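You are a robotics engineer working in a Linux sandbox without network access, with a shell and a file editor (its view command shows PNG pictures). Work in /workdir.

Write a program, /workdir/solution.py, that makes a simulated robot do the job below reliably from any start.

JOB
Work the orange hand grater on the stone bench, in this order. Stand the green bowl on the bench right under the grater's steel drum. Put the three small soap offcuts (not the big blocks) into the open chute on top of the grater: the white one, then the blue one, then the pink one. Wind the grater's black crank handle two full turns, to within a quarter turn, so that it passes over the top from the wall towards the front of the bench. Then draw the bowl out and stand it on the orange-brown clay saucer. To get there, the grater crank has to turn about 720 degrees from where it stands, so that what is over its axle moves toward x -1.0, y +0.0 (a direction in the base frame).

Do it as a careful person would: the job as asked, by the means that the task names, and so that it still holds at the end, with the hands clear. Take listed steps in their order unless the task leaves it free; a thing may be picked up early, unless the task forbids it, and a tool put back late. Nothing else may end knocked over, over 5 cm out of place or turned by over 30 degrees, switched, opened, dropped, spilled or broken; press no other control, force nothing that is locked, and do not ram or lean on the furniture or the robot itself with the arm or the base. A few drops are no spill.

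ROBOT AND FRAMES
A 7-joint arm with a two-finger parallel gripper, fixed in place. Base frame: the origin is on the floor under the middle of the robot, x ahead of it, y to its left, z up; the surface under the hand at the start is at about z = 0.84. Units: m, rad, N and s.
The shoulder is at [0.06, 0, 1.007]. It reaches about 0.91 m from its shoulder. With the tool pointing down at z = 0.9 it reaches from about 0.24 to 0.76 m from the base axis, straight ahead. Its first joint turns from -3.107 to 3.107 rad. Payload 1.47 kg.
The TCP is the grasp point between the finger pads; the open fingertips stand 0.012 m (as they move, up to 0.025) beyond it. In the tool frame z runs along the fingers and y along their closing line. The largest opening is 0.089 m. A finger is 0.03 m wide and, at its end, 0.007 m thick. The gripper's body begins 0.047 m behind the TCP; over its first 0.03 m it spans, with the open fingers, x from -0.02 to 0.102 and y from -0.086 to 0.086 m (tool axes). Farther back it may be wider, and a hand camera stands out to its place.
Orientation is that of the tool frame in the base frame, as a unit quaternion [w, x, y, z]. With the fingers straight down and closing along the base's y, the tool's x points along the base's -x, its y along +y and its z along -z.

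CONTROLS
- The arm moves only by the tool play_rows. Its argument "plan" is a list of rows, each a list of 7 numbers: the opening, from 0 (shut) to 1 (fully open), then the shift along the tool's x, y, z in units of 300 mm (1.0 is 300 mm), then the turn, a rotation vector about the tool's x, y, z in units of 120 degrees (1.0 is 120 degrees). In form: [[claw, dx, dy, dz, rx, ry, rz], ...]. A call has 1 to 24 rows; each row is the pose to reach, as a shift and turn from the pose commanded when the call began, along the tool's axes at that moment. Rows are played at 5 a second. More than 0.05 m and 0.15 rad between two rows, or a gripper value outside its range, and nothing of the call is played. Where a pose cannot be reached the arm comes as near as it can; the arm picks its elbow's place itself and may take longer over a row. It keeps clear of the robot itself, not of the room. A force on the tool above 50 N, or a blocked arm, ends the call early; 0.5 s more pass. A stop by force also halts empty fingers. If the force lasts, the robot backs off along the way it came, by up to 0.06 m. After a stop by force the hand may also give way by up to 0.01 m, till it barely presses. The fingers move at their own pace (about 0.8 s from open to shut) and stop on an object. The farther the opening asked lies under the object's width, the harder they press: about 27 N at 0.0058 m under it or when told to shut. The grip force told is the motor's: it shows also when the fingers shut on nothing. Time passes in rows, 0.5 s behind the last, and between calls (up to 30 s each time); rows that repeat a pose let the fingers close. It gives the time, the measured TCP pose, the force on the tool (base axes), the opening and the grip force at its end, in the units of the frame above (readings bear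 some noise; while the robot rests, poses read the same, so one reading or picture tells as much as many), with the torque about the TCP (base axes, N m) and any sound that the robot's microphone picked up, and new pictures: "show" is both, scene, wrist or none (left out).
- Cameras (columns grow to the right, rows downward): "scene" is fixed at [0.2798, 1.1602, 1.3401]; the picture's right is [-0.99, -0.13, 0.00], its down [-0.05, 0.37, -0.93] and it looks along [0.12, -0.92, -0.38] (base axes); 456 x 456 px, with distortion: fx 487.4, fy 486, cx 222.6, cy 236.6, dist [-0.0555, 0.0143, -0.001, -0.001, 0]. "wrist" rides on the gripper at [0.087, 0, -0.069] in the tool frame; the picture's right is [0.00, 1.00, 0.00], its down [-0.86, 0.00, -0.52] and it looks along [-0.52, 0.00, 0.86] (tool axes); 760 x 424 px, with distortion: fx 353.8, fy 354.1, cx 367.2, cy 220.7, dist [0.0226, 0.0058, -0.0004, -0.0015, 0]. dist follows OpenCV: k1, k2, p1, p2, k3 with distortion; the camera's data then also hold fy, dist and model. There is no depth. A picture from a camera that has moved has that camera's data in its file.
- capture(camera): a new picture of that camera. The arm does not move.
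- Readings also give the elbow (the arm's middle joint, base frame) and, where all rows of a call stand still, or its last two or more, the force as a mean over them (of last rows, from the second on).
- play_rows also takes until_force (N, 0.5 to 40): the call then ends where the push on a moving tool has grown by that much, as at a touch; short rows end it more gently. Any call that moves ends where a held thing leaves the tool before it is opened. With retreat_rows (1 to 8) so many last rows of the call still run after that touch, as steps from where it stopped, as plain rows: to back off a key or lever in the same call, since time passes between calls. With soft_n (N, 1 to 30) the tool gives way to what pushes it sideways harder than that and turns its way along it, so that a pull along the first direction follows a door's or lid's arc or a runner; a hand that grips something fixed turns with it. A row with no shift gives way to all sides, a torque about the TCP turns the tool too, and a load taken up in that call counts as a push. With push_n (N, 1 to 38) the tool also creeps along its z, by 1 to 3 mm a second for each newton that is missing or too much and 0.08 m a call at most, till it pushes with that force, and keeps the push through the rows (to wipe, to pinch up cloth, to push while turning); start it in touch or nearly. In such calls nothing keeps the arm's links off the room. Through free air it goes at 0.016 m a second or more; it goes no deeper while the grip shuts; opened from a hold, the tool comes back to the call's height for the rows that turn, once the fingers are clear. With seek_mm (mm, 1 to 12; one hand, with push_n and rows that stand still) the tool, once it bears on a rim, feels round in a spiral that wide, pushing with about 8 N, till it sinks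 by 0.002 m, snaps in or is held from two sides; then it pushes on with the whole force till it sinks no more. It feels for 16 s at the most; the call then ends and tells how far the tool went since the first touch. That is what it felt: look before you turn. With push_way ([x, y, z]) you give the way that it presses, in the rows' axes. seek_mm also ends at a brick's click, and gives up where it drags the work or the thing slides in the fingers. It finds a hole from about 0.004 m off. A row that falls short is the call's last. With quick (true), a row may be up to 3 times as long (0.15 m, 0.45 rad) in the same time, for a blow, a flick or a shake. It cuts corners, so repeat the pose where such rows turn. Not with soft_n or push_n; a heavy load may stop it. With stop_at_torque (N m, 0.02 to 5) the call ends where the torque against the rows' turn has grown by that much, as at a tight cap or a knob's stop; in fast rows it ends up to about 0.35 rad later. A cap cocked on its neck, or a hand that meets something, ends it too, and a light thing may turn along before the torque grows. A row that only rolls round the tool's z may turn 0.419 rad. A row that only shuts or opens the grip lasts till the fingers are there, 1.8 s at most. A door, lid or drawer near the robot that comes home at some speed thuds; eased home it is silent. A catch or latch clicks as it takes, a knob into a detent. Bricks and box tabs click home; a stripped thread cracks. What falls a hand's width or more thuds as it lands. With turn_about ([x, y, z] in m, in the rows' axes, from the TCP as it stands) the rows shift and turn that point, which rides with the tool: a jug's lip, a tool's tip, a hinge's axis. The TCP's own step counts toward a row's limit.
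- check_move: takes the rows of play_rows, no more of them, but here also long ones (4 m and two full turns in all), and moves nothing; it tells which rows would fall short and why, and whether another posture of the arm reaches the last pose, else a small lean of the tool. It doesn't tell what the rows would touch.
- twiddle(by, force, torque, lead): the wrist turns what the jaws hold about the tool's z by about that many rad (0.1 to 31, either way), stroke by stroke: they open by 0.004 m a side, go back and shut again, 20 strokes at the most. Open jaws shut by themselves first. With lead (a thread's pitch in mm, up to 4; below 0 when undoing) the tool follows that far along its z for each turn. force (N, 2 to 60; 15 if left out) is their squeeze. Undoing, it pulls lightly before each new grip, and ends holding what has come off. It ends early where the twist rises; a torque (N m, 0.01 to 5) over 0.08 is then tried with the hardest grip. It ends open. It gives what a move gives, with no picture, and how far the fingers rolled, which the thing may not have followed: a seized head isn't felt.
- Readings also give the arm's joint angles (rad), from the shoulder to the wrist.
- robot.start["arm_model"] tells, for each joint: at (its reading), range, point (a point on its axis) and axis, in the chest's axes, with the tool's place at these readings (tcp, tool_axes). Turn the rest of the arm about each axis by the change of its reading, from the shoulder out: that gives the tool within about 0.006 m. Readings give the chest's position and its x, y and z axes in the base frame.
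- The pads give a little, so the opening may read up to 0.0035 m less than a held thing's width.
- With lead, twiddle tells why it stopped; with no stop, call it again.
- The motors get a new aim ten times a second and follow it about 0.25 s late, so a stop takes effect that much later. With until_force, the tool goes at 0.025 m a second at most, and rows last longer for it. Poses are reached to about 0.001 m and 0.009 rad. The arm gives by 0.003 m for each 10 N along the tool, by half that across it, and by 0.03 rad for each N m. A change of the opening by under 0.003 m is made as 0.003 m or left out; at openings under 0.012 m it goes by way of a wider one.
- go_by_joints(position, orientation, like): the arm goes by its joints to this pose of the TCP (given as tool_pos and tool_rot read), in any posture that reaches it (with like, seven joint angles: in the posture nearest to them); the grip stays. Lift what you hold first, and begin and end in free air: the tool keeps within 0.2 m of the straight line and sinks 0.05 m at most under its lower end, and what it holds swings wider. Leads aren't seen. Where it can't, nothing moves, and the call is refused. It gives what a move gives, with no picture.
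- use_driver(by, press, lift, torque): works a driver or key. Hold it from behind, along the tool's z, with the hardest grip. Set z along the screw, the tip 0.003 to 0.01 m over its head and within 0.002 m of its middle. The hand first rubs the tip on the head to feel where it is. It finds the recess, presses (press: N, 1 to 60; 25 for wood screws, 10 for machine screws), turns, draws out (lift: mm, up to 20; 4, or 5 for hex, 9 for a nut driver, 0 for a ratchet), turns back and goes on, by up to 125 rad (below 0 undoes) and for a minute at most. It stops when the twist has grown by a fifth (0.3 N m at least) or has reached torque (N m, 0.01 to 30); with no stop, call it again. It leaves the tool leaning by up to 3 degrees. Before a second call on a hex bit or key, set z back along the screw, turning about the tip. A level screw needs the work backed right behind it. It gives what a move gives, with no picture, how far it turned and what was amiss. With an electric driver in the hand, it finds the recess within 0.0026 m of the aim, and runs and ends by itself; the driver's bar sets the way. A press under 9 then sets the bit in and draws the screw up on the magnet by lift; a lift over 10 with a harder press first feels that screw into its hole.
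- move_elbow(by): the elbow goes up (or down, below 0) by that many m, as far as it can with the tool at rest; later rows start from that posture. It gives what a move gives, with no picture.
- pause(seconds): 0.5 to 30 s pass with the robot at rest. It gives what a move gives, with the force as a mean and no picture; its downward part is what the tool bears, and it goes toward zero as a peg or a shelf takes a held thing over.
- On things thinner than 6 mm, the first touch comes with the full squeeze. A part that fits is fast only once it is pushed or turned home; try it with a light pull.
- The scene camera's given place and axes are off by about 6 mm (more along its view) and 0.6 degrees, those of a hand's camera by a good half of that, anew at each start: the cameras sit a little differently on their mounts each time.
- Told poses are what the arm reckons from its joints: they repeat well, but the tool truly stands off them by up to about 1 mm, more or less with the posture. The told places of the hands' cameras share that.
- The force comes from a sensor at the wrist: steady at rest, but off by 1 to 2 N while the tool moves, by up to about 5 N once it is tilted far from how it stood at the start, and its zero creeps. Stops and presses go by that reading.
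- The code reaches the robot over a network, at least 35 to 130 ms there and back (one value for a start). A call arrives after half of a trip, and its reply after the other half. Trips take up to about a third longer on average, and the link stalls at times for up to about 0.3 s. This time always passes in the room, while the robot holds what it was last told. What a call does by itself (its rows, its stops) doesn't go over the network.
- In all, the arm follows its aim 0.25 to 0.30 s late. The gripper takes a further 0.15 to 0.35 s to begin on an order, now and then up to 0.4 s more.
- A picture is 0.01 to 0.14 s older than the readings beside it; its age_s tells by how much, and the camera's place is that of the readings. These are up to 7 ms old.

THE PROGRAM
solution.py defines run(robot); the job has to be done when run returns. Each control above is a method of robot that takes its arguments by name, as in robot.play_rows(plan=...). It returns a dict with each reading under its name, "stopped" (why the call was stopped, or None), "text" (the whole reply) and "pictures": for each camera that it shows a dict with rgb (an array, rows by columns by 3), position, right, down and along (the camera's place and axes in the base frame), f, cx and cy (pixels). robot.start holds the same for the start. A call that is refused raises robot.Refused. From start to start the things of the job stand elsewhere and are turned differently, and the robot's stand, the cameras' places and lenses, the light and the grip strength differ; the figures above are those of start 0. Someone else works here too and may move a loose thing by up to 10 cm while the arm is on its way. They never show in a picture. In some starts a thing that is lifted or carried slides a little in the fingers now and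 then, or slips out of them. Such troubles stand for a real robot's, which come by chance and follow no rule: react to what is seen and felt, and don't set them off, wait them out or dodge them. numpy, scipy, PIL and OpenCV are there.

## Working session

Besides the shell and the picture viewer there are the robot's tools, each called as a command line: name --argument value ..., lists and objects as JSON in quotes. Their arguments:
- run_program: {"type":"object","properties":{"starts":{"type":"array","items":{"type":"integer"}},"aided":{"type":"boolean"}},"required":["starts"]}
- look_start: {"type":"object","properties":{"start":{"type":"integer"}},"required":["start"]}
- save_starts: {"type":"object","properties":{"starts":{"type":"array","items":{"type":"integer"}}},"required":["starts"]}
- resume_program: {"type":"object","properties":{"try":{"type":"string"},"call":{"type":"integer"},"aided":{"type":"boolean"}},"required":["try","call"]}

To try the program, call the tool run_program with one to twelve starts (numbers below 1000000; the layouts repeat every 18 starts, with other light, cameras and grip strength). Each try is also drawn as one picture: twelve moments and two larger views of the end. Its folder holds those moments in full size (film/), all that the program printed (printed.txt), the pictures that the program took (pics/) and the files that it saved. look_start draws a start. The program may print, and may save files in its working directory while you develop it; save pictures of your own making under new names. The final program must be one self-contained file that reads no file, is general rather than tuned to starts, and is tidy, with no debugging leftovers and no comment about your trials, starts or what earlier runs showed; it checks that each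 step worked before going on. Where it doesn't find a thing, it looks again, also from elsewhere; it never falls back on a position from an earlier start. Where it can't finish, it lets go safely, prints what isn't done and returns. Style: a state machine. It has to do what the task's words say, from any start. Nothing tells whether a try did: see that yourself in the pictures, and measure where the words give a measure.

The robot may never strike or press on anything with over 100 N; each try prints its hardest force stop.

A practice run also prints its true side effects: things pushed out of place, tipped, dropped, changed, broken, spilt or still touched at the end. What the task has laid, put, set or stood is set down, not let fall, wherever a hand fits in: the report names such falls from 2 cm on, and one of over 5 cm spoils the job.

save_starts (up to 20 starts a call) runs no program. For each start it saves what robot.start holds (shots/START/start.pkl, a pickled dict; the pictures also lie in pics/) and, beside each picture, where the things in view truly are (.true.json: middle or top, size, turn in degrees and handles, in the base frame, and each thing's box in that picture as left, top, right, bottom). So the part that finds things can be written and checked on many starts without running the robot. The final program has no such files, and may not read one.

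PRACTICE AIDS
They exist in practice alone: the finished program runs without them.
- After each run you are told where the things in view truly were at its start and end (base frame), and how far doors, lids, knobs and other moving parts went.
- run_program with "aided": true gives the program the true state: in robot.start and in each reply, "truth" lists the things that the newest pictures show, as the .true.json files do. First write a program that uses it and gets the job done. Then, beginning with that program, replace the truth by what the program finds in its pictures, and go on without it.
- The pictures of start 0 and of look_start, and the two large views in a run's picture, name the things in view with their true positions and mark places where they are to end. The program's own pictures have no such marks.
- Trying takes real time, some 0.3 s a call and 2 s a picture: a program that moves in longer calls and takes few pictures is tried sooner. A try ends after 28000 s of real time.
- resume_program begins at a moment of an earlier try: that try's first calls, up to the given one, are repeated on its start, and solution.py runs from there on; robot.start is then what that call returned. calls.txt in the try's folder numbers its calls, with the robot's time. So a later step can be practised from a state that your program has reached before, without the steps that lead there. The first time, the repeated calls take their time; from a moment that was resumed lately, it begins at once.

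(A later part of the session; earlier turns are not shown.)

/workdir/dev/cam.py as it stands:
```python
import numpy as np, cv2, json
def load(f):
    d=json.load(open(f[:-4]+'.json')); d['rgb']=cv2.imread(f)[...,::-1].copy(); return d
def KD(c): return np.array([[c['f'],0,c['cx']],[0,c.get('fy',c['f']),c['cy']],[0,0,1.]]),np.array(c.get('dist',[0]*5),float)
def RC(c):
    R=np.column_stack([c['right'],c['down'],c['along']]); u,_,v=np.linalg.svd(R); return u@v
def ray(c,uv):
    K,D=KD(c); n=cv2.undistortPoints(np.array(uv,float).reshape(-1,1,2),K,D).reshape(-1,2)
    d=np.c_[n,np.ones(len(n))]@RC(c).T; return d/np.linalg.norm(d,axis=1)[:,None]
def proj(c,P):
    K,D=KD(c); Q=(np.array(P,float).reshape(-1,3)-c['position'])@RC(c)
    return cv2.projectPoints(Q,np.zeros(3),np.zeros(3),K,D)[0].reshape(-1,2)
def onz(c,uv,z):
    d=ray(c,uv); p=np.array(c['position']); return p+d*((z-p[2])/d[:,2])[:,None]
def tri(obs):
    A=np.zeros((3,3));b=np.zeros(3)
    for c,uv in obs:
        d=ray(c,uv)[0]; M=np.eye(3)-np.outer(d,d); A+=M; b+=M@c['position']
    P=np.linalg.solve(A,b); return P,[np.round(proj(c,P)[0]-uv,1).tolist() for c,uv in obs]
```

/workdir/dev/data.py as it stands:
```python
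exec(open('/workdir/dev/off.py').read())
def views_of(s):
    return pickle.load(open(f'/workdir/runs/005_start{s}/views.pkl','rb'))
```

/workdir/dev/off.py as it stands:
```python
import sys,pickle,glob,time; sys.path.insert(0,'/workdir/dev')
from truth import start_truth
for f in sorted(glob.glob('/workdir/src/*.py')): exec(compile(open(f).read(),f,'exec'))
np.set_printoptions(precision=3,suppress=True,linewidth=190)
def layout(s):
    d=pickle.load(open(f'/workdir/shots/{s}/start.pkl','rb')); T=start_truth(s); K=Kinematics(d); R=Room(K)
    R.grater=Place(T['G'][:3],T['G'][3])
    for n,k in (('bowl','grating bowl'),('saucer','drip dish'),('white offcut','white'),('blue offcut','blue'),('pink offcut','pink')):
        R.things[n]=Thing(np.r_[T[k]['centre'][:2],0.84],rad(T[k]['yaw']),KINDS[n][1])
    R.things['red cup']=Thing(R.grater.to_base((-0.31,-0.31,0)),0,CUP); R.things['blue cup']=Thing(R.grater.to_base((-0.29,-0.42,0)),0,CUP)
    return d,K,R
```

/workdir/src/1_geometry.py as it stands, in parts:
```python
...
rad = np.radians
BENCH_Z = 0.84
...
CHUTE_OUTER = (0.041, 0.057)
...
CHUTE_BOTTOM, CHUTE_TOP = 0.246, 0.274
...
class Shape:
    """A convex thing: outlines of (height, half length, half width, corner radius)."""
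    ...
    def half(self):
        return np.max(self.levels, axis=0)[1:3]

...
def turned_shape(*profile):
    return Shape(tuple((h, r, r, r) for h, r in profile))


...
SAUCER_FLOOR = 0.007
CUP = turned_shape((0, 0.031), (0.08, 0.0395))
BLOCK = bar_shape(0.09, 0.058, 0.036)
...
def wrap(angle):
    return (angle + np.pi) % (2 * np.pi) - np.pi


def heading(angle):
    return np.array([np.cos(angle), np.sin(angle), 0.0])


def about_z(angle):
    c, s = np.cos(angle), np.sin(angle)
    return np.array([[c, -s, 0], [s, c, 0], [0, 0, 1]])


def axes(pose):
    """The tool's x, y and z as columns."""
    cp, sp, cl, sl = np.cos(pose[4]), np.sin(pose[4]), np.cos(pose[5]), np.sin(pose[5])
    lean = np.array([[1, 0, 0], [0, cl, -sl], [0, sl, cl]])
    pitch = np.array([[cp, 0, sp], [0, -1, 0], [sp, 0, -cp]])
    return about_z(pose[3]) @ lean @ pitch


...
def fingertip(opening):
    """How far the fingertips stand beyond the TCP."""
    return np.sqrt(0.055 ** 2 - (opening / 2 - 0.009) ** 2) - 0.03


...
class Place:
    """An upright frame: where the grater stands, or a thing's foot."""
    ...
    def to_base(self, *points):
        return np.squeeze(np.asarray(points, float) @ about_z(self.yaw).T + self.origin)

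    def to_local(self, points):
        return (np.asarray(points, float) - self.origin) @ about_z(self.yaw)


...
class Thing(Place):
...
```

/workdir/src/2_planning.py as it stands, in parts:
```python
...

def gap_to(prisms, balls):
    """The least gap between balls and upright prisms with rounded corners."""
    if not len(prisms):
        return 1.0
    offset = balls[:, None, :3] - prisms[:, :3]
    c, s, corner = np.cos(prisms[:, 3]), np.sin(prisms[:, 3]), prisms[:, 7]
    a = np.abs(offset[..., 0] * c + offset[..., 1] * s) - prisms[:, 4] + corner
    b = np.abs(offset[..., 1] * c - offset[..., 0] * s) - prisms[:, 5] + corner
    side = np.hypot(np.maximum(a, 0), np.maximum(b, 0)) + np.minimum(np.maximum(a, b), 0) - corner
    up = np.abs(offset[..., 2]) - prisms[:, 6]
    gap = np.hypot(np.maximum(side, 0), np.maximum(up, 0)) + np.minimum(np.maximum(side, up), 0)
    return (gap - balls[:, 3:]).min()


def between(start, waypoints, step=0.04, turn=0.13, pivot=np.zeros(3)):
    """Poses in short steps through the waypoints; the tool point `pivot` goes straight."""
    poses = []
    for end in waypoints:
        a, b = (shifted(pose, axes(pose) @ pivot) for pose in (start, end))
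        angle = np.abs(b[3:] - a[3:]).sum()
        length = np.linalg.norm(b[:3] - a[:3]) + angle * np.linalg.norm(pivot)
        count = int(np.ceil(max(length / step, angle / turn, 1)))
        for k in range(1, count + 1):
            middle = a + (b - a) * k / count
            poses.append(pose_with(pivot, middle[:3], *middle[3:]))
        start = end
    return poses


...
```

```bash
cd /workdir && python - <<'E'
exec(open('/workdir/dev/data.py').read())
import cam
def wb(rgb):
    p=rgb.reshape(-1,3).astype(float); hi=p.max(1); ok=(hi>60)&(hi<240)&(p.min(1)>0.7*hi)
    return np.median(p[ok]/p[ok].mean(1,keepdims=True),0)
def sample(pic,P,g):
    uv=cam.proj(pic,P); out=[]
    for (u,v),p in zip(uv,np.reshape(P,(-1,3))):
        if (p-pic['position'])@np.array(pic['along'])<0.05: continue
        u,v=int(round(u)),int(round(v))
        if 1<u<pic['rgb'].shape[1]-1 and 1<v<pic['rgb'].shape[0]-1: out.append(pic['rgb'][v,u]/g)
    return np.array(out,np.float32).reshape(-1,3)
S={}
for s in range(18,27):
    st,K,R=layout(s%18); V=views_of(s); G=R.grater
    g={c:wb(p['rgb']) for c,p in V[0]['pictures'].items()}
    for d in V:
        for c,pic in d['pictures'].items():
            def add(n,P):
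                x=sample(pic,P,g[c]); 
                if len(x): S.setdefault((n,c),[]).append(x)
            for n,t in R.things.items():
                a,b=t.shape.half*0.55; h=t.shape.height*(1 if 'offcut' in n else 0.6)
                add(n,t.to_base([(x,y,h) for x in np.linspace(-a,a,5) for y in np.linspace(-b,b,5)]))
            add('bench',G.to_base([(u,v,0) for u in np.linspace(-0.38,0,12) for v in np.linspace(-0.4,0.4,10)]))
            if c=='scene': add('grater',G.to_base([(0.15,0,h) for h in np.linspace(0.03,0.2,10)]+[(u,0.057,h) for u in (-0.03,0,0.03) for h in (0.2,0.23,0.26)]))
            else:
                add('rim',G.to_base([(u,v,0.274) for u in (-0.039,0.039) for v in np.linspace(-0.05,0.05,10)]))
                add('chute wall',G.to_base([(-0.041,v,0.26) for v in np.linspace(-0.05,0.05,10)]))
                add('drum',G.to_base([(u,v,0.246) for u in (-0.01,0,0.01) for v in np.linspace(-0.04,0.04,10)]))
for k in sorted(S):
    x=np.vstack(S[k]); x=x[x.max(1)>35]; hsv=cv2.cvtColor(x[None]/255,cv2.COLOR_RGB2HSV)[0]
    h=(hsv[:,0]+30)%360-30; q=[3,15,50,85,97]
    print(f'{k[0]:13s}{k[1]:6s}',len(x),'H',np.percentile(h,q).round(0),'S',np.percentile(hsv[:,1],q).round(2),'V',np.percentile(hsv[:,2],q).round(2))
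E
```

```text
bench        scene  1068 H [  4.  25.  42. 114. 235.] S [0.01 0.02 0.07 0.5  0.79] V [0.3  0.44 0.62 0.74 0.82]
bench        wrist  5293 H [  3.  28.  66. 225. 259.] S [0.01 0.01 0.04 0.16 0.8 ] V [0.25 0.42 0.63 0.77 0.87]
blue cup     scene  225 H [-11.   1. 219. 226. 296.] S [0.38 0.51 0.66 0.77 0.8 ] V [0.26 0.36 0.49 0.7  0.77]
blue cup     wrist  693 H [219. 220. 222. 224. 229.] S [0.59 0.71 0.8  0.9  0.96] V [0.15 0.22 0.37 0.53 0.67]
blue offcut  scene  225 H [ 22.  39. 215. 218. 220.] S [0.04 0.06 0.56 0.7  0.76] V [0.33 0.53 0.63 0.81 0.92]
blue offcut  wrist  983 H [212. 213. 216. 218. 219.] S [0.47 0.6  0.67 0.71 0.73] V [0.57 0.69 0.82 0.92 0.96]
bowl         scene  225 H [111. 115. 119. 122. 128.] S [0.43 0.6  0.74 0.8  0.86] V [0.25 0.36 0.55 0.68 0.78]
bowl         wrist  900 H [117. 118. 120. 123. 146.] S [0.27 0.6  0.81 0.91 0.94] V [0.24 0.3  0.45 0.66 0.79]
chute wall   wrist  438 H [22. 25. 28. 30. 96.] S [0.08 0.45 0.7  0.83 0.87] V [0.42 0.57 0.72 0.79 0.85]
drum         wrist  1278 H [-16.  14.  28. 241. 298.] S [0.04 0.06 0.12 0.43 0.83] V [0.22 0.3  0.5  0.89 1.03]
grater       scene  170 H [20. 24. 25. 27. 33.] S [0.1  0.81 0.87 0.93 0.99] V [0.23 0.38 0.53 0.65 0.72]
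pink offcut  scene  225 H [ 11.  13.  14.  20. 291.] S [0.01 0.12 0.32 0.47 0.57] V [0.4  0.54 0.71 0.82 0.84]
pink offcut  wrist  939 H [ 5. 10. 12. 13. 15.] S [0.17 0.24 0.32 0.42 0.45] V [0.45 0.63 0.78 0.86 0.9 ]
red cup      scene  225 H [2. 3. 4. 5. 5.] S [0.66 0.71 0.74 0.78 0.83] V [0.39 0.5  0.6  0.69 0.73]
red cup      wrist  701 H [-11.   0.   3. 255. 312.] S [0.14 0.2  0.74 0.87 0.93] V [0.16 0.21 0.36 0.59 0.74]
rim          wrist  822 H [18. 23. 26. 31. 86.] S [0.14 0.55 0.74 0.86 0.96] V [0.25 0.44 0.65 0.81 0.91]
saucer       scene  223 H [16. 17. 19. 22. 23.] S [0.55 0.58 0.63 0.67 0.7 ] V [0.51 0.59 0.71 0.79 0.84]
saucer       wrist  854 H [15. 16. 18. 21. 23.] S [0.54 0.57 0.62 0.67 0.7 ] V [0.47 0.58 0.71 0.81 0.85]
white offcut scene  225 H [ 14.  37.  52. 214. 278.] S [0.   0.01 0.02 0.08 0.16] V [0.4  0.51 0.81 0.94 0.99]
white offcut wrist  1342 H [ 58.  92. 218. 227. 244.] S [0.01 0.02 0.04 0.06 0.12] V [0.58 0.67 0.87 0.99 1.06]
```

```bash
cd /workdir && python - <<'E'
import re
p='src/2_planning.py'; s=open(p).read()
old=s[s.index('def gap_to(prisms, balls):'):s.index('def between(')]
new='''def gaps(prisms, points):
    """Each point's distance from the nearest of some upright prisms with rounded corners."""
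    if not len(prisms):
        return np.ones(len(points))
    offset = points[:, None] - prisms[:, :3]
    c, s, corner = np.cos(prisms[:, 3]), np.sin(prisms[:, 3]), prisms[:, 7]
    a = np.abs(offset[..., 0] * c + offset[..., 1] * s) - prisms[:, 4] + corner
    b = np.abs(offset[..., 1] * c - offset[..., 0] * s) - prisms[:, 5] + corner
    side = np.hypot(np.maximum(a, 0), np.maximum(b, 0)) + np.minimum(np.maximum(a, b), 0) - corner
    up = np.abs(offset[..., 2]) - prisms[:, 6]
    gap = np.hypot(np.maximum(side, 0), np.maximum(up, 0)) + np.minimum(np.maximum(side, up), 0)
    return gap.min(axis=1)


def gap_to(prisms, balls):
    return (gaps(prisms, balls[:, :3]) - balls[:, 3]).min()


'''
open(p,'w').write(s.replace(old,new))
E
cat > src/4_vision.py <<'E'


# ---------------------------------------------------------------------------- seeing

# Hue and half its range in degrees; least and most saturation.
COLOURS = {
    "orange": (25, 8, 0.6, 1.0),
    "clay": (18, 8, 0.48, 0.8),
    "pink": (11, 14, 0.18, 0.52),
    "red": (0, 9, 0.55, 1.0),
    "green": (120, 15, 0.5, 1.0),
    "lime": (88, 15, 0.3, 0.8),
    "blue": (218, 18, 0.45, 1.0),
    "white": (0, 180, 0.0, 0.17),
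    "black": (0, 180, 0.0, 1.0),
}
NO_OBSTACLES = np.zeros((0, 8))


def colour_cast(rgb):
    """A camera's tint, from the nearly grey parts of a picture."""
    pixels = rgb.reshape(-1, 3).astype(np.float32)
    top = pixels.max(axis=1)
    grey = pixels[(top > 50) & (top < 240) & (pixels.min(axis=1) > 0.65 * top)]
    if not len(grey):
        return np.ones(3, np.float32)
    return np.median(grey / grey.mean(axis=1, keepdims=True), axis=0)


def sample(image, pixels):
    return map_coordinates(image, [pixels[..., 1], pixels[..., 0]], order=1, mode="nearest")


class View:
    """A picture and its camera. `mount` is how the camera is shifted and turned off its told
    place, in its own axes."""

    def __init__(self, picture, cast, mount=np.zeros(6)):
        self.rgb = cv2.GaussianBlur(picture["rgb"].astype(np.float32), (0, 0), 0.6) / (255 * cast)
        self.hue = cv2.cvtColor(self.rgb, cv2.COLOR_RGB2HSV)[..., 0]
        self.saturation = np.ptp(self.rgb, axis=2) / (self.rgb.max(axis=2) + 0.02)
        self.told_place = np.array(picture["position"])
        self.told_axes = Rotation.from_matrix(
            np.column_stack([picture[name] for name in ("right", "down", "along")])).as_matrix()
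        self.focal = np.array([picture["f"], picture.get("fy", picture["f"])])
        self.centre = np.array([picture["cx"], picture["cy"]])
        self.distortion = picture.get("dist", [0] * 5)
        self.mount = mount
        self.free = np.ones(self.hue.shape, np.uint8)
        self.features = {}

    def project(self, points):
        """Pixels of base points; those behind the camera land far outside the picture."""
        local = (points - self.told_place) @ self.told_axes - self.mount[:3]
        local = local @ cv2.Rodrigues(self.mount[3:])[0]
        x, y = (local[..., i] / np.maximum(local[..., 2], 1e-6) for i in (0, 1))
        k1, k2, p1, p2, k3 = self.distortion
        r2 = np.minimum(x * x + y * y, 2.0)
        bend = 1 + r2 * (k1 + r2 * (k2 + r2 * k3))
        xc, yc = np.clip(x, -2, 2), np.clip(y, -2, 2)
        bent = np.stack([x * bend + 2 * p1 * xc * yc + p2 * (r2 + 2 * xc * xc),
                         y * bend + 2 * p2 * xc * yc + p1 * (r2 + 2 * yc * yc)], axis=-1)
        return np.clip(bent * self.focal + self.centre, -1e4, 1e4)

    def hide(self, points):
        """Leaves out the part of the picture that a convex body covers."""
        hull = cv2.convexHull(self.project(points).astype(np.int32))
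        cv2.fillConvexPoly(self.free, hull, 0)
        cv2.polylines(self.free, [hull], True, 0, 11)

    def hide_fingers(self, pose, opening):
        for side in (-1, 1):
            corners = [(x, side * (opening / 2 + y), z) for x in (-0.016, 0.016)
                       for z, thickness in ((fingertip(opening), 0.01), (-0.005, 0.016),
                                            (-0.045, 0.03))
                       for y in (0, thickness)]
            self.hide(corners @ axes(pose).T + pose[:3])

    def sees(self, points, obstacles=NO_OBSTACLES):
        column, row = np.moveaxis(self.project(points).round().astype(int), -1, 0)
        rows, columns = self.free.shape
        seen = (row >= 3) & (row < rows - 3) & (column >= 3) & (column < columns - 3)
        seen &= self.free[np.clip(row, 0, rows - 1), np.clip(column, 0, columns - 1)] > 0
        if len(obstacles):
            sights = points + np.linspace(0.1, 0.95, 40)[:, None, None] ** 2 \
                * (self.told_place - points)
            seen &= gaps(obstacles, sights.reshape(-1, 3)).reshape(40, -1).min(axis=0) > 0
        return seen

    def feature(self, colour):
        """A picture in which things of this colour stand out by about 1."""
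        if colour not in self.features:
            hue, spread, least, _ = COLOURS[colour]
            if colour == "white":
                feature = np.log(self.rgb.min(axis=2) + 0.05) / 0.3
            elif colour == "black":
                feature = -np.log(self.rgb.max(axis=2) + 0.1)
            else:
                off = np.abs((self.hue - hue + 180) % 360 - 180)
                feature = np.clip(1 - (off - spread) / 5, 0, 1) \
                    * np.clip(self.saturation / (least + 0.08), 0, 1)
            self.features[colour] = feature
        return self.features[colour]

    def shows(self, points, colour):
        """Which of these points have the colour."""
        hue, spread, least, most = COLOURS[colour]
        column, row = self.project(points).round().astype(int).T
        at = np.clip(row, 0, self.hue.shape[0] - 1), np.clip(column, 0, self.hue.shape[1] - 1)
        bright = self.rgb[at].max(axis=1)
        return (np.abs((self.hue[at] - hue + 180) % 360 - 180) <= spread + 2) \
            & (self.saturation[at] >= 0.75 * least) & (self.saturation[at] <= most) \
            & (bright < 0.3 if colour == "black" else bright > 0.1)

    def outline(self, thing, count=64):
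        """Points of the thing's own frame that lie on its outline, with the outward normals."""
        corners = thing.shape.points()
        pixels = self.project(thing.to_base(corners))
        ring = cv2.convexHull(pixels.astype(np.float32), returnPoints=False).ravel()
        ring = np.r_[ring, ring[0]]
        sides = np.diff(pixels[ring], axis=0)
        lengths = np.linalg.norm(sides, axis=1) + 1e-9
        along = np.r_[0, np.cumsum(lengths)]
        at = (np.arange(count) + 0.5) / count * along[-1]
        points = np.column_stack([np.interp(at, along, values) for values in corners[ring].T])
        normals = (sides / lengths[:, None])[np.searchsorted(along, at) - 1] @ [[0, -1], [1, 0]]
        return points, normals

    def edges(self, thing, colour, reach, obstacles=NO_OBSTACLES):
        """For the outline's points that are in sight: the points, their normals, the pixels of
        the colour's edge within `reach` metres, and that edge's strength."""
        points, normals = self.outline(thing)
        seen = self.sees(thing.to_base(points), obstacles)
        pixels, points, normals = self.project(thing.to_base(points))[seen], points[seen], \
            normals[seen]
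        span = max(1.5, reach * self.focal[0] / np.linalg.norm(thing.origin - self.told_place))
        offsets = np.linspace(-span, span, 33)
        inside, outside = (
            sum(sample(self.feature(colour), pixels[:, None] + normals[:, None]
                       * (offsets + side * depth)[:, None]) for depth in (1, 2, 3)) / 3
            for side in (-1, 1))
        steps = inside - outside
        best = np.argmax(steps * (1 - 0.3 * (offsets / span) ** 2), axis=1)
        return points, normals, pixels + normals * offsets[best, None], \
            steps[np.arange(len(best)), best]

    def rate(self, thing, colour, obstacles=NO_OBSTACLES):
        """From 0 to 1, how well the picture bears the thing out."""
        points, _, _, steps = self.edges(thing, colour, 0.0018, obstacles)
        if len(points) < 26:
            return 0.0
        middle = np.array([0, 0, thing.shape.height / 2])
        inner = thing.to_base(np.vstack([middle + share * (points - middle)
                                         for share in (0.35, 0.7)]))
        return np.clip(steps / 0.5, 0, 1).mean() * self.shows(inner, colour).mean() ** 0.5 \
            * min(1.0, 0.6 + len(points) / 128)

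    def fit(self, thing, colour, obstacles=NO_OBSTACLES, reaches=(0.014, 0.008, 0.004, 0.0025)):
        """Shifts and turns the thing until its outline lies on the colour's edges."""
        for reach in reaches:
            points, normals, found, steps = self.edges(thing, colour, reach, obstacles)
            if (steps > 0.2).sum() < 12:
                return replace(thing, score=0.0)
            scale = np.linalg.norm(thing.origin - self.told_place) / self.focal[0]

            def moved(change):
                return replace(thing, origin=thing.origin + np.r_[change[:2], 0],
                               yaw=thing.yaw + change[2] / thing.shape.half[0])

            def misfit(change):
                pixels = self.project(moved(change).to_base(points))
                return scale * ((pixels - found) * normals).sum(axis=1)

            change, base = np.zeros(3), misfit(np.zeros(3))
            slopes = np.column_stack([(misfit(1e-4 * way) - base) / 1e-4 for way in np.eye(3)])
            for _ in range(4):
                weights = np.clip(steps / 0.5, 0, 1) ** 2 \
                    / (1 + ((base + slopes @ change) / (0.4 * reach)) ** 2)
                change = -np.linalg.solve((slopes.T * weights) @ slopes + 0.2 * np.eye(3),
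                                          (slopes.T * weights) @ base)
            thing = moved(change)
        return replace(thing, score=self.rate(thing, colour, obstacles))

    def search(self, shape, colour, floor, area, obstacles=NO_OBSTACLES):
        """The best fit of a shape that stands on `floor` within an area (u, u, v, v) of it."""
        cell = shape.half[1] / 5
        margin = 2 * shape.half[0]
        u, v = np.meshgrid(np.arange(area[0] - margin, area[1] + margin, cell),
                           np.arange(area[2] - margin, area[3] + margin, cell), indexing="ij")
        grid = floor.to_base(np.stack([u, v, np.full(u.shape, 0.7 * shape.height)], axis=-1))
        seen = self.sees(grid)
        plan = sample(self.feature(colour), self.project(grid))
        inner, outer = (cv2.GaussianBlur(plan * seen, (0, 0), blur)
                        / (cv2.GaussianBlur(seen.astype(np.float32), (0, 0), blur) + 1e-3)
                        for blur in (3, 8))
        blobs = (inner - outer) * seen
        peaks = (blobs == cv2.dilate(blobs, np.ones((9, 9)))) & (blobs > 0.08) \
            & (u > area[0]) & (u < area[1]) & (v > area[2]) & (v < area[3])
        centres = grid[peaks][np.argsort(-blobs[peaks])]
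        if len(centres):
            centres = centres[self.sees(centres, obstacles) & self.shows(centres, colour)]
        best = Thing(floor.origin, 0.0, shape, 0.0)
        for centre in centres[:6]:
            turns = [0.0] if shape.is_round else np.arange(8) * np.pi / 8
            guesses = [Thing(np.r_[centre[:2], floor.origin[2]], yaw, shape) for yaw in turns]
            guess = max(guesses, key=lambda thing: np.clip(
                self.edges(thing, colour, 0.004)[3], 0, 0.6).sum())
            best = max(best, self.fit(guess, colour, obstacles), key=lambda thing: thing.score)
        return best


def grater_skin():
    """Points of the grater's frame that look orange from most sides."""
    points = [(0.15, 0, h) for h in (0.04, 0.08, 0.12, 0.16, 0.2)]
    points += [(u, v, 0.005) for u in (0.085, 0.2) for v in (-0.055, 0.055)]
    points += [(u, 0, 0.22) for u in (0.075, 0.1, 0.125, 0.15)]
    points += [(u, v, 0.262) for u in (-0.038, 0.038) for v in (-0.054, 0, 0.054)]
    return np.array(points)


def grater_surroundings():
    """Points near it that don't."""
    points = [(u, 0, h) for u in (-0.04, 0.02, 0.07) for h in (0.06, 0.11)]
    points += [(0.02, v, 0) for v in (-0.06, 0.06)] + [(0.14, v, 0) for v in (-0.13, 0.13)]
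    points += [(-0.085, v, h) for v in (-0.04, 0.04) for h in (0.2, 0.26)]
    return np.array(points)


def spot_grater(views, shoulder):
    """Roughly where the grater stands, as a Thing with a score; it faces the robot."""
    skin, around = grater_skin(), grater_surroundings()

    def rate(places, yaw):
        scores = []
        for view in views:
            means = []
            for points in (skin, around):
                points = places[:, None] + points @ about_z(yaw).T
                seen = view.sees(points)
                orange = (sample(view.feature("orange"), view.project(points)) * seen).sum(axis=1)
                means.append((orange + 0.3 * (~seen).sum(axis=1)) / seen.shape[1])
            scores.append(means[0] - 0.6 * means[1])
        return np.mean(scores, axis=0)

    def best_of(x, y, yaws):
        places = np.stack([*np.meshgrid(x, y), np.full((len(y), len(x)), BENCH_Z)], -1)
        places = places.reshape(-1, 3)
        offset = places[:, :2] - shoulder[:2]
        distance = np.linalg.norm(offset, axis=1)
        best = Thing(places[0], 0.0, CHUTE, -1.0)
        for yaw in yaws:
            likely = places[(offset @ heading(yaw)[:2] > 0.6 * distance)
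                            & (distance > 0.35) & (distance < 0.85)]
            if len(likely) and (scores := rate(likely, yaw)).max() > best.score:
                best = Thing(likely[scores.argmax()], yaw, CHUTE, scores.max())
        return best

    wide, near = np.arange(-0.9, 0.95, 0.02), np.arange(-0.04, 0.041, 0.005)
    rough = best_of(wide, wide, rad(np.arange(-180, 180, 7.5)))
    return best_of(rough.origin[0] + near, rough.origin[1] + near,
                   rough.yaw + rad(np.arange(-15, 16, 2.5)))


def measure_grater(views, grater):
    """Fits the chute's outline in several hand pictures, together with the camera's mount."""
    doubt = np.array([0.05, 0.05, 0.002, 0.3] + [0.003] * 3 + [rad(0.3)] * 3)
    values = np.r_[np.zeros(2), grater.origin[2] - BENCH_Z, 0, views[0].mount]

    def apply(values):
        for view in views:
            view.mount = values[4:]
        return Thing(np.r_[grater.origin[:2], BENCH_Z] + values[:3], grater.yaw + values[3], CHUTE)

    def misfit(values):
        chute = apply(values)
        pixels = np.concatenate([
            ((view.project(chute.to_base(points)) - found) * normals).sum(axis=1)[steps > 0.5]
            for view, (points, normals, found, steps) in zip(views, edges) if len(points) > 1])
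        return np.r_[0.5 * np.sign(pixels) * np.sqrt(np.log1p((pixels / blur) ** 2)) * blur,
                     values / doubt]

    for reach, blur in ((0.03, 10), (0.016, 6), (0.008, 3), (0.004, 1.5), (0.003, 1)):
        edges = [view.edges(apply(values), "orange", reach) for view in views]
        if sum((steps > 0.5).sum() for *_, steps in edges) < 20:
            return replace(grater, score=0.0), values[4:]
        values = least_squares(misfit, values, x_scale=doubt, max_nfev=20).x
    chute = apply(values)
    steps = np.concatenate([view.edges(chute, "orange", 0.0015)[3] for view in views])
    return replace(chute, score=(steps > 0.5).sum() / (64 * len(views))), values[4:]
E
python - <<'E'
p='/workdir/src/1_geometry.py'; s=open(p).read()
s=s.replace('CUP = turned_shape(','CHUTE = Shape(((CHUTE_BOTTOM, *CHUTE_OUTER, 0), (CHUTE_TOP, *CHUTE_OUTER, 0)))\nCUP = turned_shape(')
open(p,'w').write(s)
E
cat >> dev/data.py <<'E'
def pose_of(d):
    w,x,y,z=d['tool_rot']; turn=Rotation.from_quat([x,y,z,w])*Rotation.from_rotvec([np.pi,0,0]); yaw,lean,pitch=turn.as_euler('ZXY'); return np.r_[d['tool_pos'],yaw,-pitch,lean]
def mkview(d,c,cast,mount=np.zeros(6)):
    v=View(d['pictures'][c],cast,mount)
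    if c=='wrist': v.hide_fingers(pose_of(d),d['opening'])
    return v
def draw(v,things,sc=1):
    im=np.clip(v.rgb[...,::-1]*255,0,255).astype(np.uint8); im[v.free==0]//=2; im[v.free==0]+=np.array([60,0,60],np.uint8)
    im=cv2.resize(im,None,fx=sc,fy=sc,interpolation=cv2.INTER_CUBIC)
    for t in things:
        p=(v.project(t.to_base(v.outline(t)[0]))+0.5)*sc-0.5
        for q in p: cv2.circle(im,tuple((q*4).round().astype(int).tolist()),3,(0,255,255),-1,cv2.LINE_AA,2)
    return im
E
python - <<'E'
exec(open('/workdir/dev/data.py').read())
for s in range(27):
    st,K,R=layout(s%18)
    if s>=18: st=views_of(s)[0]
    t=time.time()
    vs=[mkview(st,c,colour_cast(st['pictures'][c]['rgb'])) for c in ('scene','wrist')]
    g=spot_grater(vs,K.shoulder)
    print(s,R.grater.to_local(g.origin)*1000,np.degrees(wrap(g.yaw-R.grater.yaw)).round(1),round(g.score,2),round(time.time()-t,1))
E
```

```text
0 [-6. 40.  0.] -12.5 0.56 0.6
1 [-11.  25.   0.] -12.5 0.69 0.6
2 [  4. -10.   0.] -2.5 0.66 0.6
3 [-13.737  81.317   0.   ] -27.5 0.65 0.6
4 [-6.  5.  0.] 32.5 0.64 0.6
5 [-11.615 -21.213   0.   ] -5.0 0.7 0.6
6 [-101.   45.    0.] 7.5 0.52 0.6
7 [ -7.373 -11.314   0.   ] 2.5 0.61 0.6
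8 [-51. 120.   0.] -25.0 0.59 0.6
9 [ 3.234 -0.707  0.   ] 27.5 0.58 0.6
10 [-10.908   6.364   0.   ] -5.0 0.72 0.6
11 [ -56. -125.    0.] 37.5 0.56 0.6
12 [-21.  15.   0.] 7.5 0.52 0.6
13 [-16.   0.   0.] -2.5 0.74 0.6
14 [ -1. -25.   0.] 2.5 0.57 0.6
15 [-16.  10.   0.] -5.0 0.56 0.6
16 [-16. -15.   0.] 10.0 0.61 0.6
17 [ 0.406 10.607  0.   ] 0.0 0.84 0.6
18 [-11. -20.   0.] 0.0 0.62 0.6
19 [ 4. 20.  0.] -10.0 0.8 0.6
20 [-6. 10.  0.] -7.5 0.76 0.6
21 [-24.343   0.      0.   ] 12.5 0.73 0.6
22 [-6.  0.  0.] -10.0 0.63 0.6
23 [ 2.527 49.497  0.   ] -12.5 0.67 0.6
24 [ -1. -10.   0.] -2.5 0.62 0.6
25 [-7.373 24.042  0.   ] -2.5 0.82 0.6
26 [-11.   0.   0.] 0.0 0.75 0.6
```

```bash
cd /workdir && python - <<'E'
p='/workdir/src/4_vision.py'; s=open(p).read()
a=s.index('def grater_skin'); b=s.index('def spot_grater')
s=s[:a]+'''def grater_marks():
    """Points of the grater's frame that look orange from most sides, and points that don't."""
    skin = [(0.15, 0, h) for h in (0.04, 0.08, 0.12, 0.16, 0.2)]
    skin += [(u, v, 0.005) for u in (0.085, 0.2) for v in (-0.055, 0.055)]
    skin += [(u, 0, 0.235) for u in (0.075, 0.1, 0.125, 0.15)]
    skin += [(u, v, 0.268) for u in (-0.039, 0.039) for v in np.linspace(-0.055, 0.055, 5)]
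    skin += [(u, v, 0.268) for u in (-0.013, 0.013) for v in (-0.055, 0.055)]
    around = [(u, 0, h) for u in (-0.04, 0.02, 0.07) for h in (0.06, 0.11)]
    around += [(0.02, v, 0) for v in (-0.06, 0.06)] + [(0.14, v, 0) for v in (-0.13, 0.13)]
    around += [(-0.065, v, 0.25) for v in (-0.04, 0, 0.04)]
    around += [(u, v, 0.274) for u in (-0.03, 0.03) for v in (-0.075, 0.075)]
    return np.array(skin), np.array(around)


'''+s[b:]
s=s.replace('grater_skin(), grater_surroundings()','grater_marks()')
open(p,'w').write(s)
E
python - <<'E'
exec(open('/workdir/dev/data.py').read())
for s in range(18):
    st,K,R=layout(s%18)
    vs=[mkview(st,c,colour_cast(st['pictures'][c]['rgb'])) for c in ('scene','wrist')]
    g=spot_grater(vs,K.shoulder)
    print(s,(R.grater.to_local(g.origin)*1000).round(),np.degrees(wrap(g.yaw-R.grater.yaw)).round(1),round(g.score,2))
def err(g): return f"{(R.grater.to_local(g.origin)*1000).round(1)} {np.degrees(wrap(g.yaw-R.grater.yaw)):.2f} s={g.score:.2f}"
ims=[]
for s in range(18,27):
    _,K,R=layout(s%18); V=views_of(s); st=V[0]
    cast={c:colour_cast(st['pictures'][c]['rgb']) for c in ('scene','wrist')}
    vs=[mkview(st,c,cast[c]) for c in ('scene','wrist')]
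    gv=[mkview(d,'wrist',cast['wrist']) for d in V[1:5]]
    g=spot_grater(vs+gv[:1],K.shoulder); e0=err(g)
    g,m=measure_grater(gv[:1],g); e1=err(g)
    t=time.time(); g,m=measure_grater(gv,g)
    print(s,e0,'|',e1,'|',err(g),m[:3]*1000,np.degrees(m[3:]),round(time.time()-t,1))
    if s<21:
        for v in gv: ims.append(draw(v,[g],2)[200:700,450:1050])
cv2.imwrite('/tmp/a.png',cv2.resize(np.vstack([np.hstack(ims[i:i+4]) for i in range(0,12,4)]),None,fx=0.8,fy=0.8,interpolation=cv2.INTER_AREA))
E
```

```text
0 [-1.  5.  0.] 0.0 0.49
1 [-6.  0.  0.] 5.0 0.62
2 [-16.   0.   0.] 7.5 0.59
3 [-3. 57.  0.] -5.0 0.51
4 [-11. -10.   0.] 35.0 0.57
5 [-12. -14.   0.] 0.0 0.56
6 [-56.  85.   0.] -17.5 0.47
7 [ -7. -11.   0.] 2.5 0.54
8 [-16. -25.   0.] 32.5 0.5
9 [-18.  -8.   0.] 30.0 0.59
10 [-29.   3.   0.] 2.5 0.58
11 [-16.  25.   0.] -15.0 0.5
12 [-21.  -5.   0.] 15.0 0.5
13 [-21. -10.   0.] 2.5 0.6
14 [-16. -30.   0.] 27.5 0.48
15 [-16.  15.   0.] -15.0 0.45
16 [-16. -15.   0.] 15.0 0.49
17 [-7. -4.  0.] 15.0 0.73
18 [-6.  0.  0.] -5.00 s=0.56 | [-5.   1.9  1.4] -0.06 s=0.86 | [-0.5  0.6  1.4] -0.06 s=0.71 [ 0.522 -0.475  4.483] [0.012 0.091 0.007] 0.1
19 [-1.  0.  0.] -2.50 s=0.70 | [-2.  -0.7  2.4] -0.42 s=0.86 | [1.  0.4 1.1] -0.32 s=0.69 [-2.298  3.442  7.603] [-0.005  0.074  0.022] 0.1
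20 [-1.  0.  0.] -2.50 s=0.69 | [-3.3 -0.8  2.2] 0.19 s=0.84 | [-0.4  2.1  1.7] 0.46 s=0.69 [-3.04   1.859  6.127] [-0.107 -0.038  0.011] 0.1
21 [-10.2   0.    0. ] -5.00 s=0.63 | [-0.9 -1.2  1.3] 0.00 s=0.84 | [0.3 0.5 1.3] -0.04 s=0.70 [-1.103  0.08   1.481] [-0.21  -0.095  0.008] 0.1
22 [-1.  0.  0.] 0.00 s=0.60 | [-8.5 -0.3  2.5] -0.48 s=0.86 | [-0.9  0.8  1.9] -0.02 s=0.71 [-0.259  0.883  9.01 ] [ 0.118 -0.112  0.02 ] 0.1
23 [-4.5  0.   0. ] 2.50 s=0.62 | [-3.  -2.1  1.2] -0.55 s=0.86 | [-0.8  0.1 -0.1] -0.39 s=0.69 [-1.668  1.377  2.81 ] [-0.014 -0.063 -0.011] 0.1
24 [-6.  5.  0.] -2.50 s=0.61 | [-6.1  3.6  1.7] -0.30 s=0.86 | [-1.1  1.8  0.9] -0.16 s=0.69 [0.813 0.145 5.312] [ 0.014  0.148 -0.023] 0.1
25 [-0.3  2.8  0. ] 5.00 s=0.67 | [-8.7  1.7  1. ] -0.18 s=0.86 | [ 0.1 -0.8  0.1] -0.20 s=0.70 [ 0.648 -2.336  5.161] [ 0.27   0.246 -0.017] 0.1
26 [-1.  0.  0.] 0.00 s=0.61 | [-7.8 -0.1  2.1] -0.23 s=0.86 | [0.3 0.8 2.4] -0.03 s=0.57 [-1.124 -0.588  8.561] [ 0.143  0.047 -0.014] 0.2
```

View /tmp/a.png

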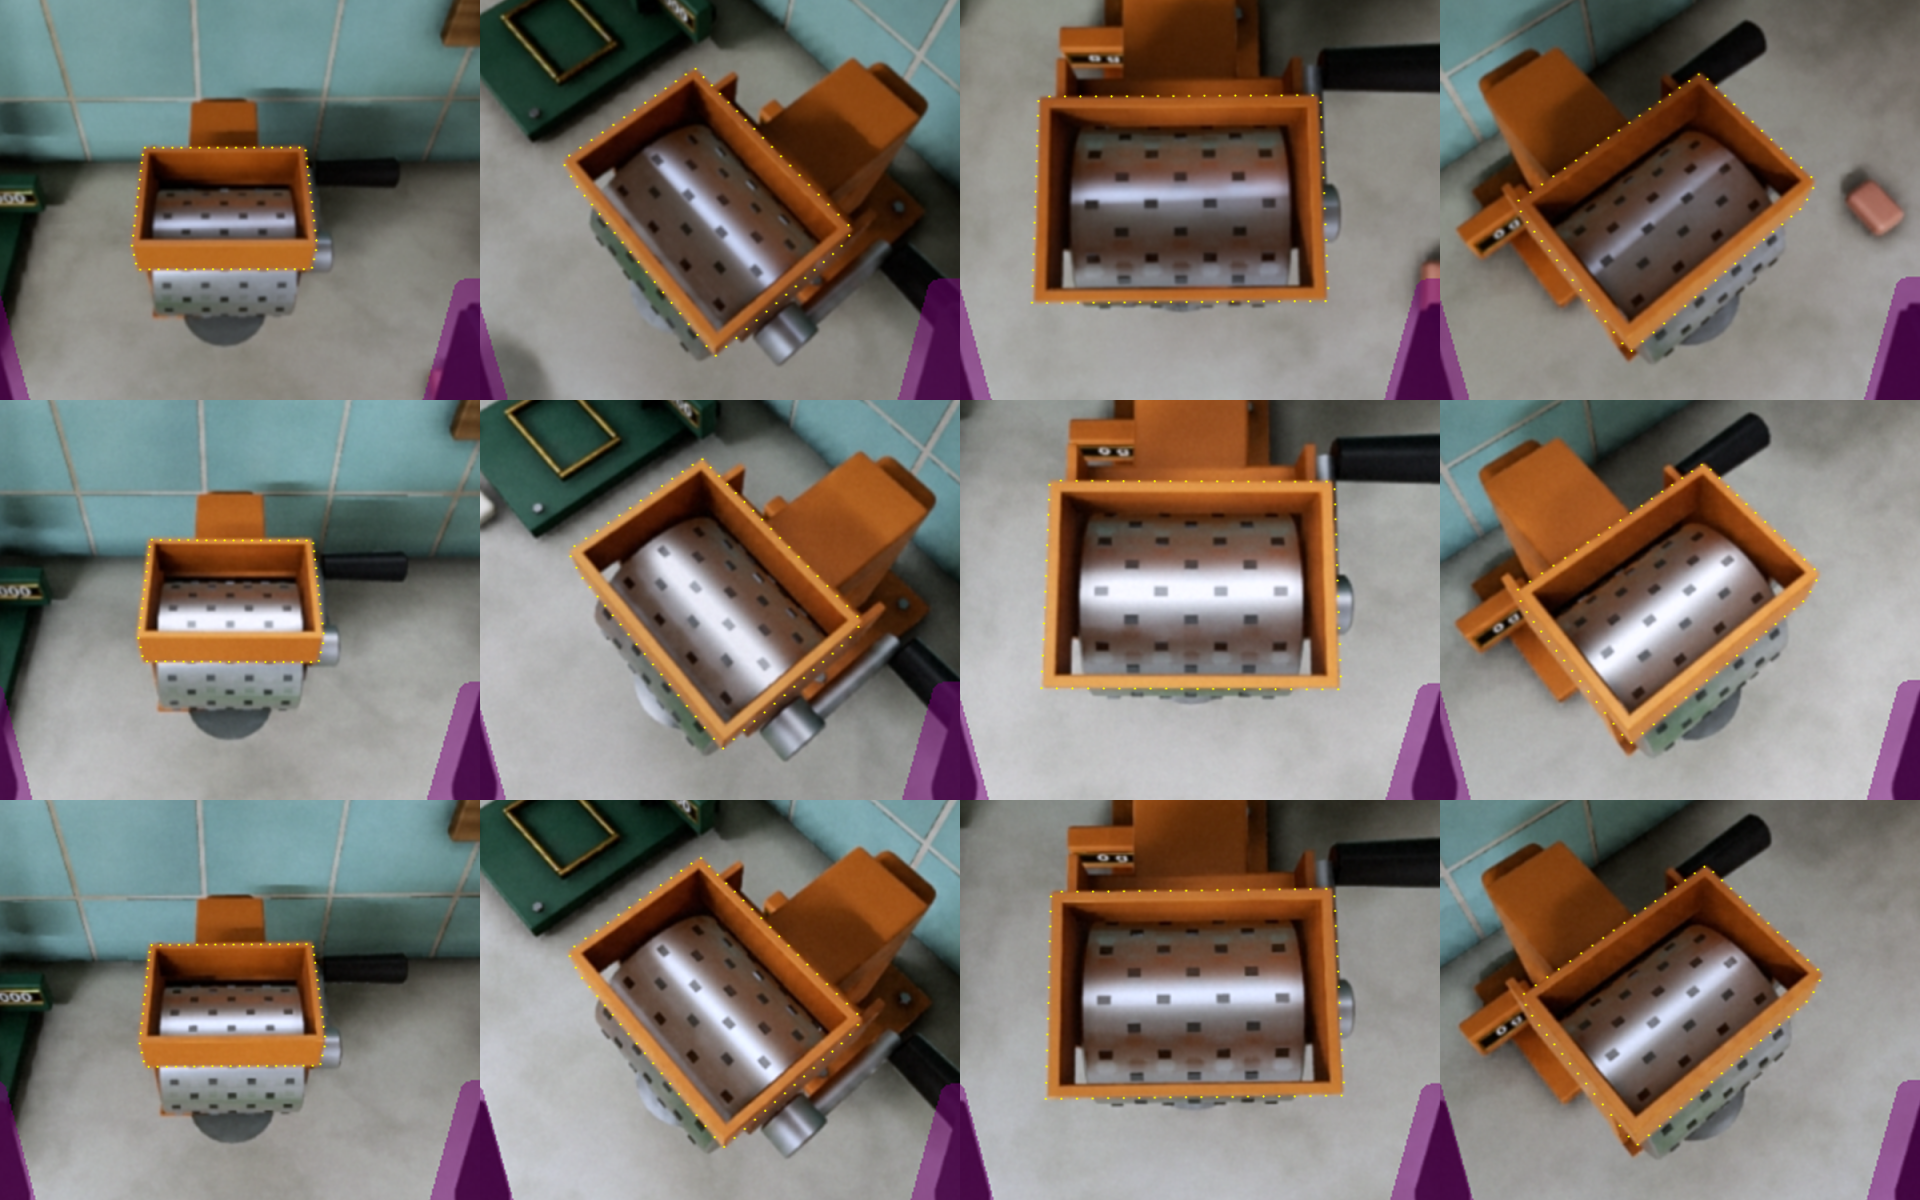

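```bash
cd /workdir && cat > dev/cal.py <<'E'
exec(open('/workdir/dev/data.py').read())
S=[]
for s in range(18,27):
    _,K,R=layout(s%18); V=views_of(s); st=V[0]
    cast=colour_cast(st['pictures']['wrist']['rgb'])
    gv=[mkview(d,'wrist',cast) for d in V[1:5]]
    g,m=measure_grater(gv,Thing(R.grater.origin,R.grater.yaw,CHUTE))
    for mode in sys.argv[1:]:
        if mode=='lin':
            for v in gv: v.features['orange']=np.clip(v.rgb[...,0]-v.rgb[...,2],0,None)*np.clip(v.feature('orange')*5,0,1)*3
    E=[v.edges(g,'orange',0.003) for v in gv]
    S.append((gv,E,R.grater,m))
def res(x):
    out=[]; a,b,top,bot=x[:4]
    for i,(gv,E,G,m) in enumerate(S):
        p=x[4+i*11:4+(i+1)*11]; P=Place(G.origin+np.r_[p[:3]],G.yaw+p[3])
        for v,(pts,n,f,st) in zip(gv,E):
            v.mount=p[4:10]; q=pts*[a/0.041,b/0.057,1]; q[:,2]=bot+(pts[:,2]-0.246)/0.028*(top-bot)
            r=((v.project(P.to_base(q))-f)*n).sum(1)[st>0.5]+p[10]
            out.append(np.sign(r)*np.sqrt(np.log1p((r/0.6)**2))*0.6*1.0)
        out.append(p/np.array([0.0007,0.0007,0.0007,0.003,.003,.003,.005,.005,.005,.005,1]))
    return np.concatenate(out)
x0=np.r_[0.041,0.057,0.274,0.246,np.concatenate([np.r_[0,0,0,0,m,0] for *_,m in S])]
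r=least_squares(res,x0,x_scale=np.r_[[1e-3]*4,np.tile([1e-3]*10+[0.3],9)],max_nfev=30)
print(r.x[:4]*1000,np.sqrt(np.mean(r.fun**2)))
P=r.x[4:].reshape(-1,11)*([1000]*3+[57.3]+[1000]*3+[57.3]*3+[1]); print(P.round(2)); print(P.mean(0))
E
python dev/cal.py; python dev/cal.py lin
```

```text
[ 42.14   58.108 275.26  246.421] 0.3352296990049181
[[-0.28  0.5   0.18 -0.02  0.6  -0.93 -0.59 -0.08  0.1  -0.02 -0.04]
 [ 1.05  0.38 -0.16 -0.08 -2.63  3.6   3.26 -0.03  0.14 -0.13 -0.19]
 [-0.06  1.9   0.09  0.1  -3.14  1.42  1.83 -0.22  0.02  0.3  -0.07]
 [ 0.63  0.01  0.18  0.   -0.88 -0.54 -3.9  -0.35 -0.13  0.03 -0.06]
 [ 0.66  0.54  0.22 -0.01  0.01  0.56  4.49  0.04 -0.14  0.04  0.  ]
 [-0.21  0.4  -0.34 -0.06 -1.65  1.27 -3.59  0.03 -0.08 -0.2   0.1 ]
 [-0.72  1.63 -0.12 -0.03  0.93 -0.25  0.04 -0.03  0.17 -0.13  0.01]
 [-0.33 -0.86 -0.22 -0.03  0.49 -2.2  -1.11  0.38  0.28 -0.14  0.05]
 [ 0.97  0.68  0.19  0.02 -0.98 -0.86  6.84  0.07  0.04  0.02 -0.32]]
[ 0.191  0.577 -0.    -0.011 -0.805  0.23   0.807 -0.02   0.046 -0.024 -0.058]
[ 41.832  57.794 275.528 246.772] 0.3029400976764305
[[-0.57  0.73  0.15 -0.    0.45 -0.17 -0.27  0.06  0.11  0.02 -0.19]
 [ 0.77  0.7  -0.14 -0.07 -2.9   3.74  3.29 -0.02  0.16 -0.11 -0.15]
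 [-0.39  2.19  0.08  0.12 -3.42  1.64  1.89 -0.2   0.04  0.34 -0.09]
 [ 0.68  0.35  0.21  0.01 -1.21  0.17 -3.22 -0.2  -0.1   0.06 -0.24]
 [ 0.77  0.65  0.04 -0.01  0.    0.67  4.36  0.08 -0.15  0.05  0.03]
 [-0.26  0.8  -0.41 -0.07 -1.87  1.97 -2.85  0.15 -0.06 -0.22 -0.12]
 [-0.87  1.78 -0.2  -0.01  0.84 -0.16 -0.21  0.    0.17 -0.11  0.12]
 [-0.28 -0.78 -0.18 -0.03  0.5  -2.53 -0.7   0.35  0.27 -0.1  -0.09]
 [ 0.65  0.88  0.44  0.03 -1.14 -1.39  6.22 -0.02  0.05  0.06 -0.29]]
[ 0.056  0.812 -0.    -0.004 -0.971  0.438  0.945  0.024  0.054 -0.001 -0.113]
```

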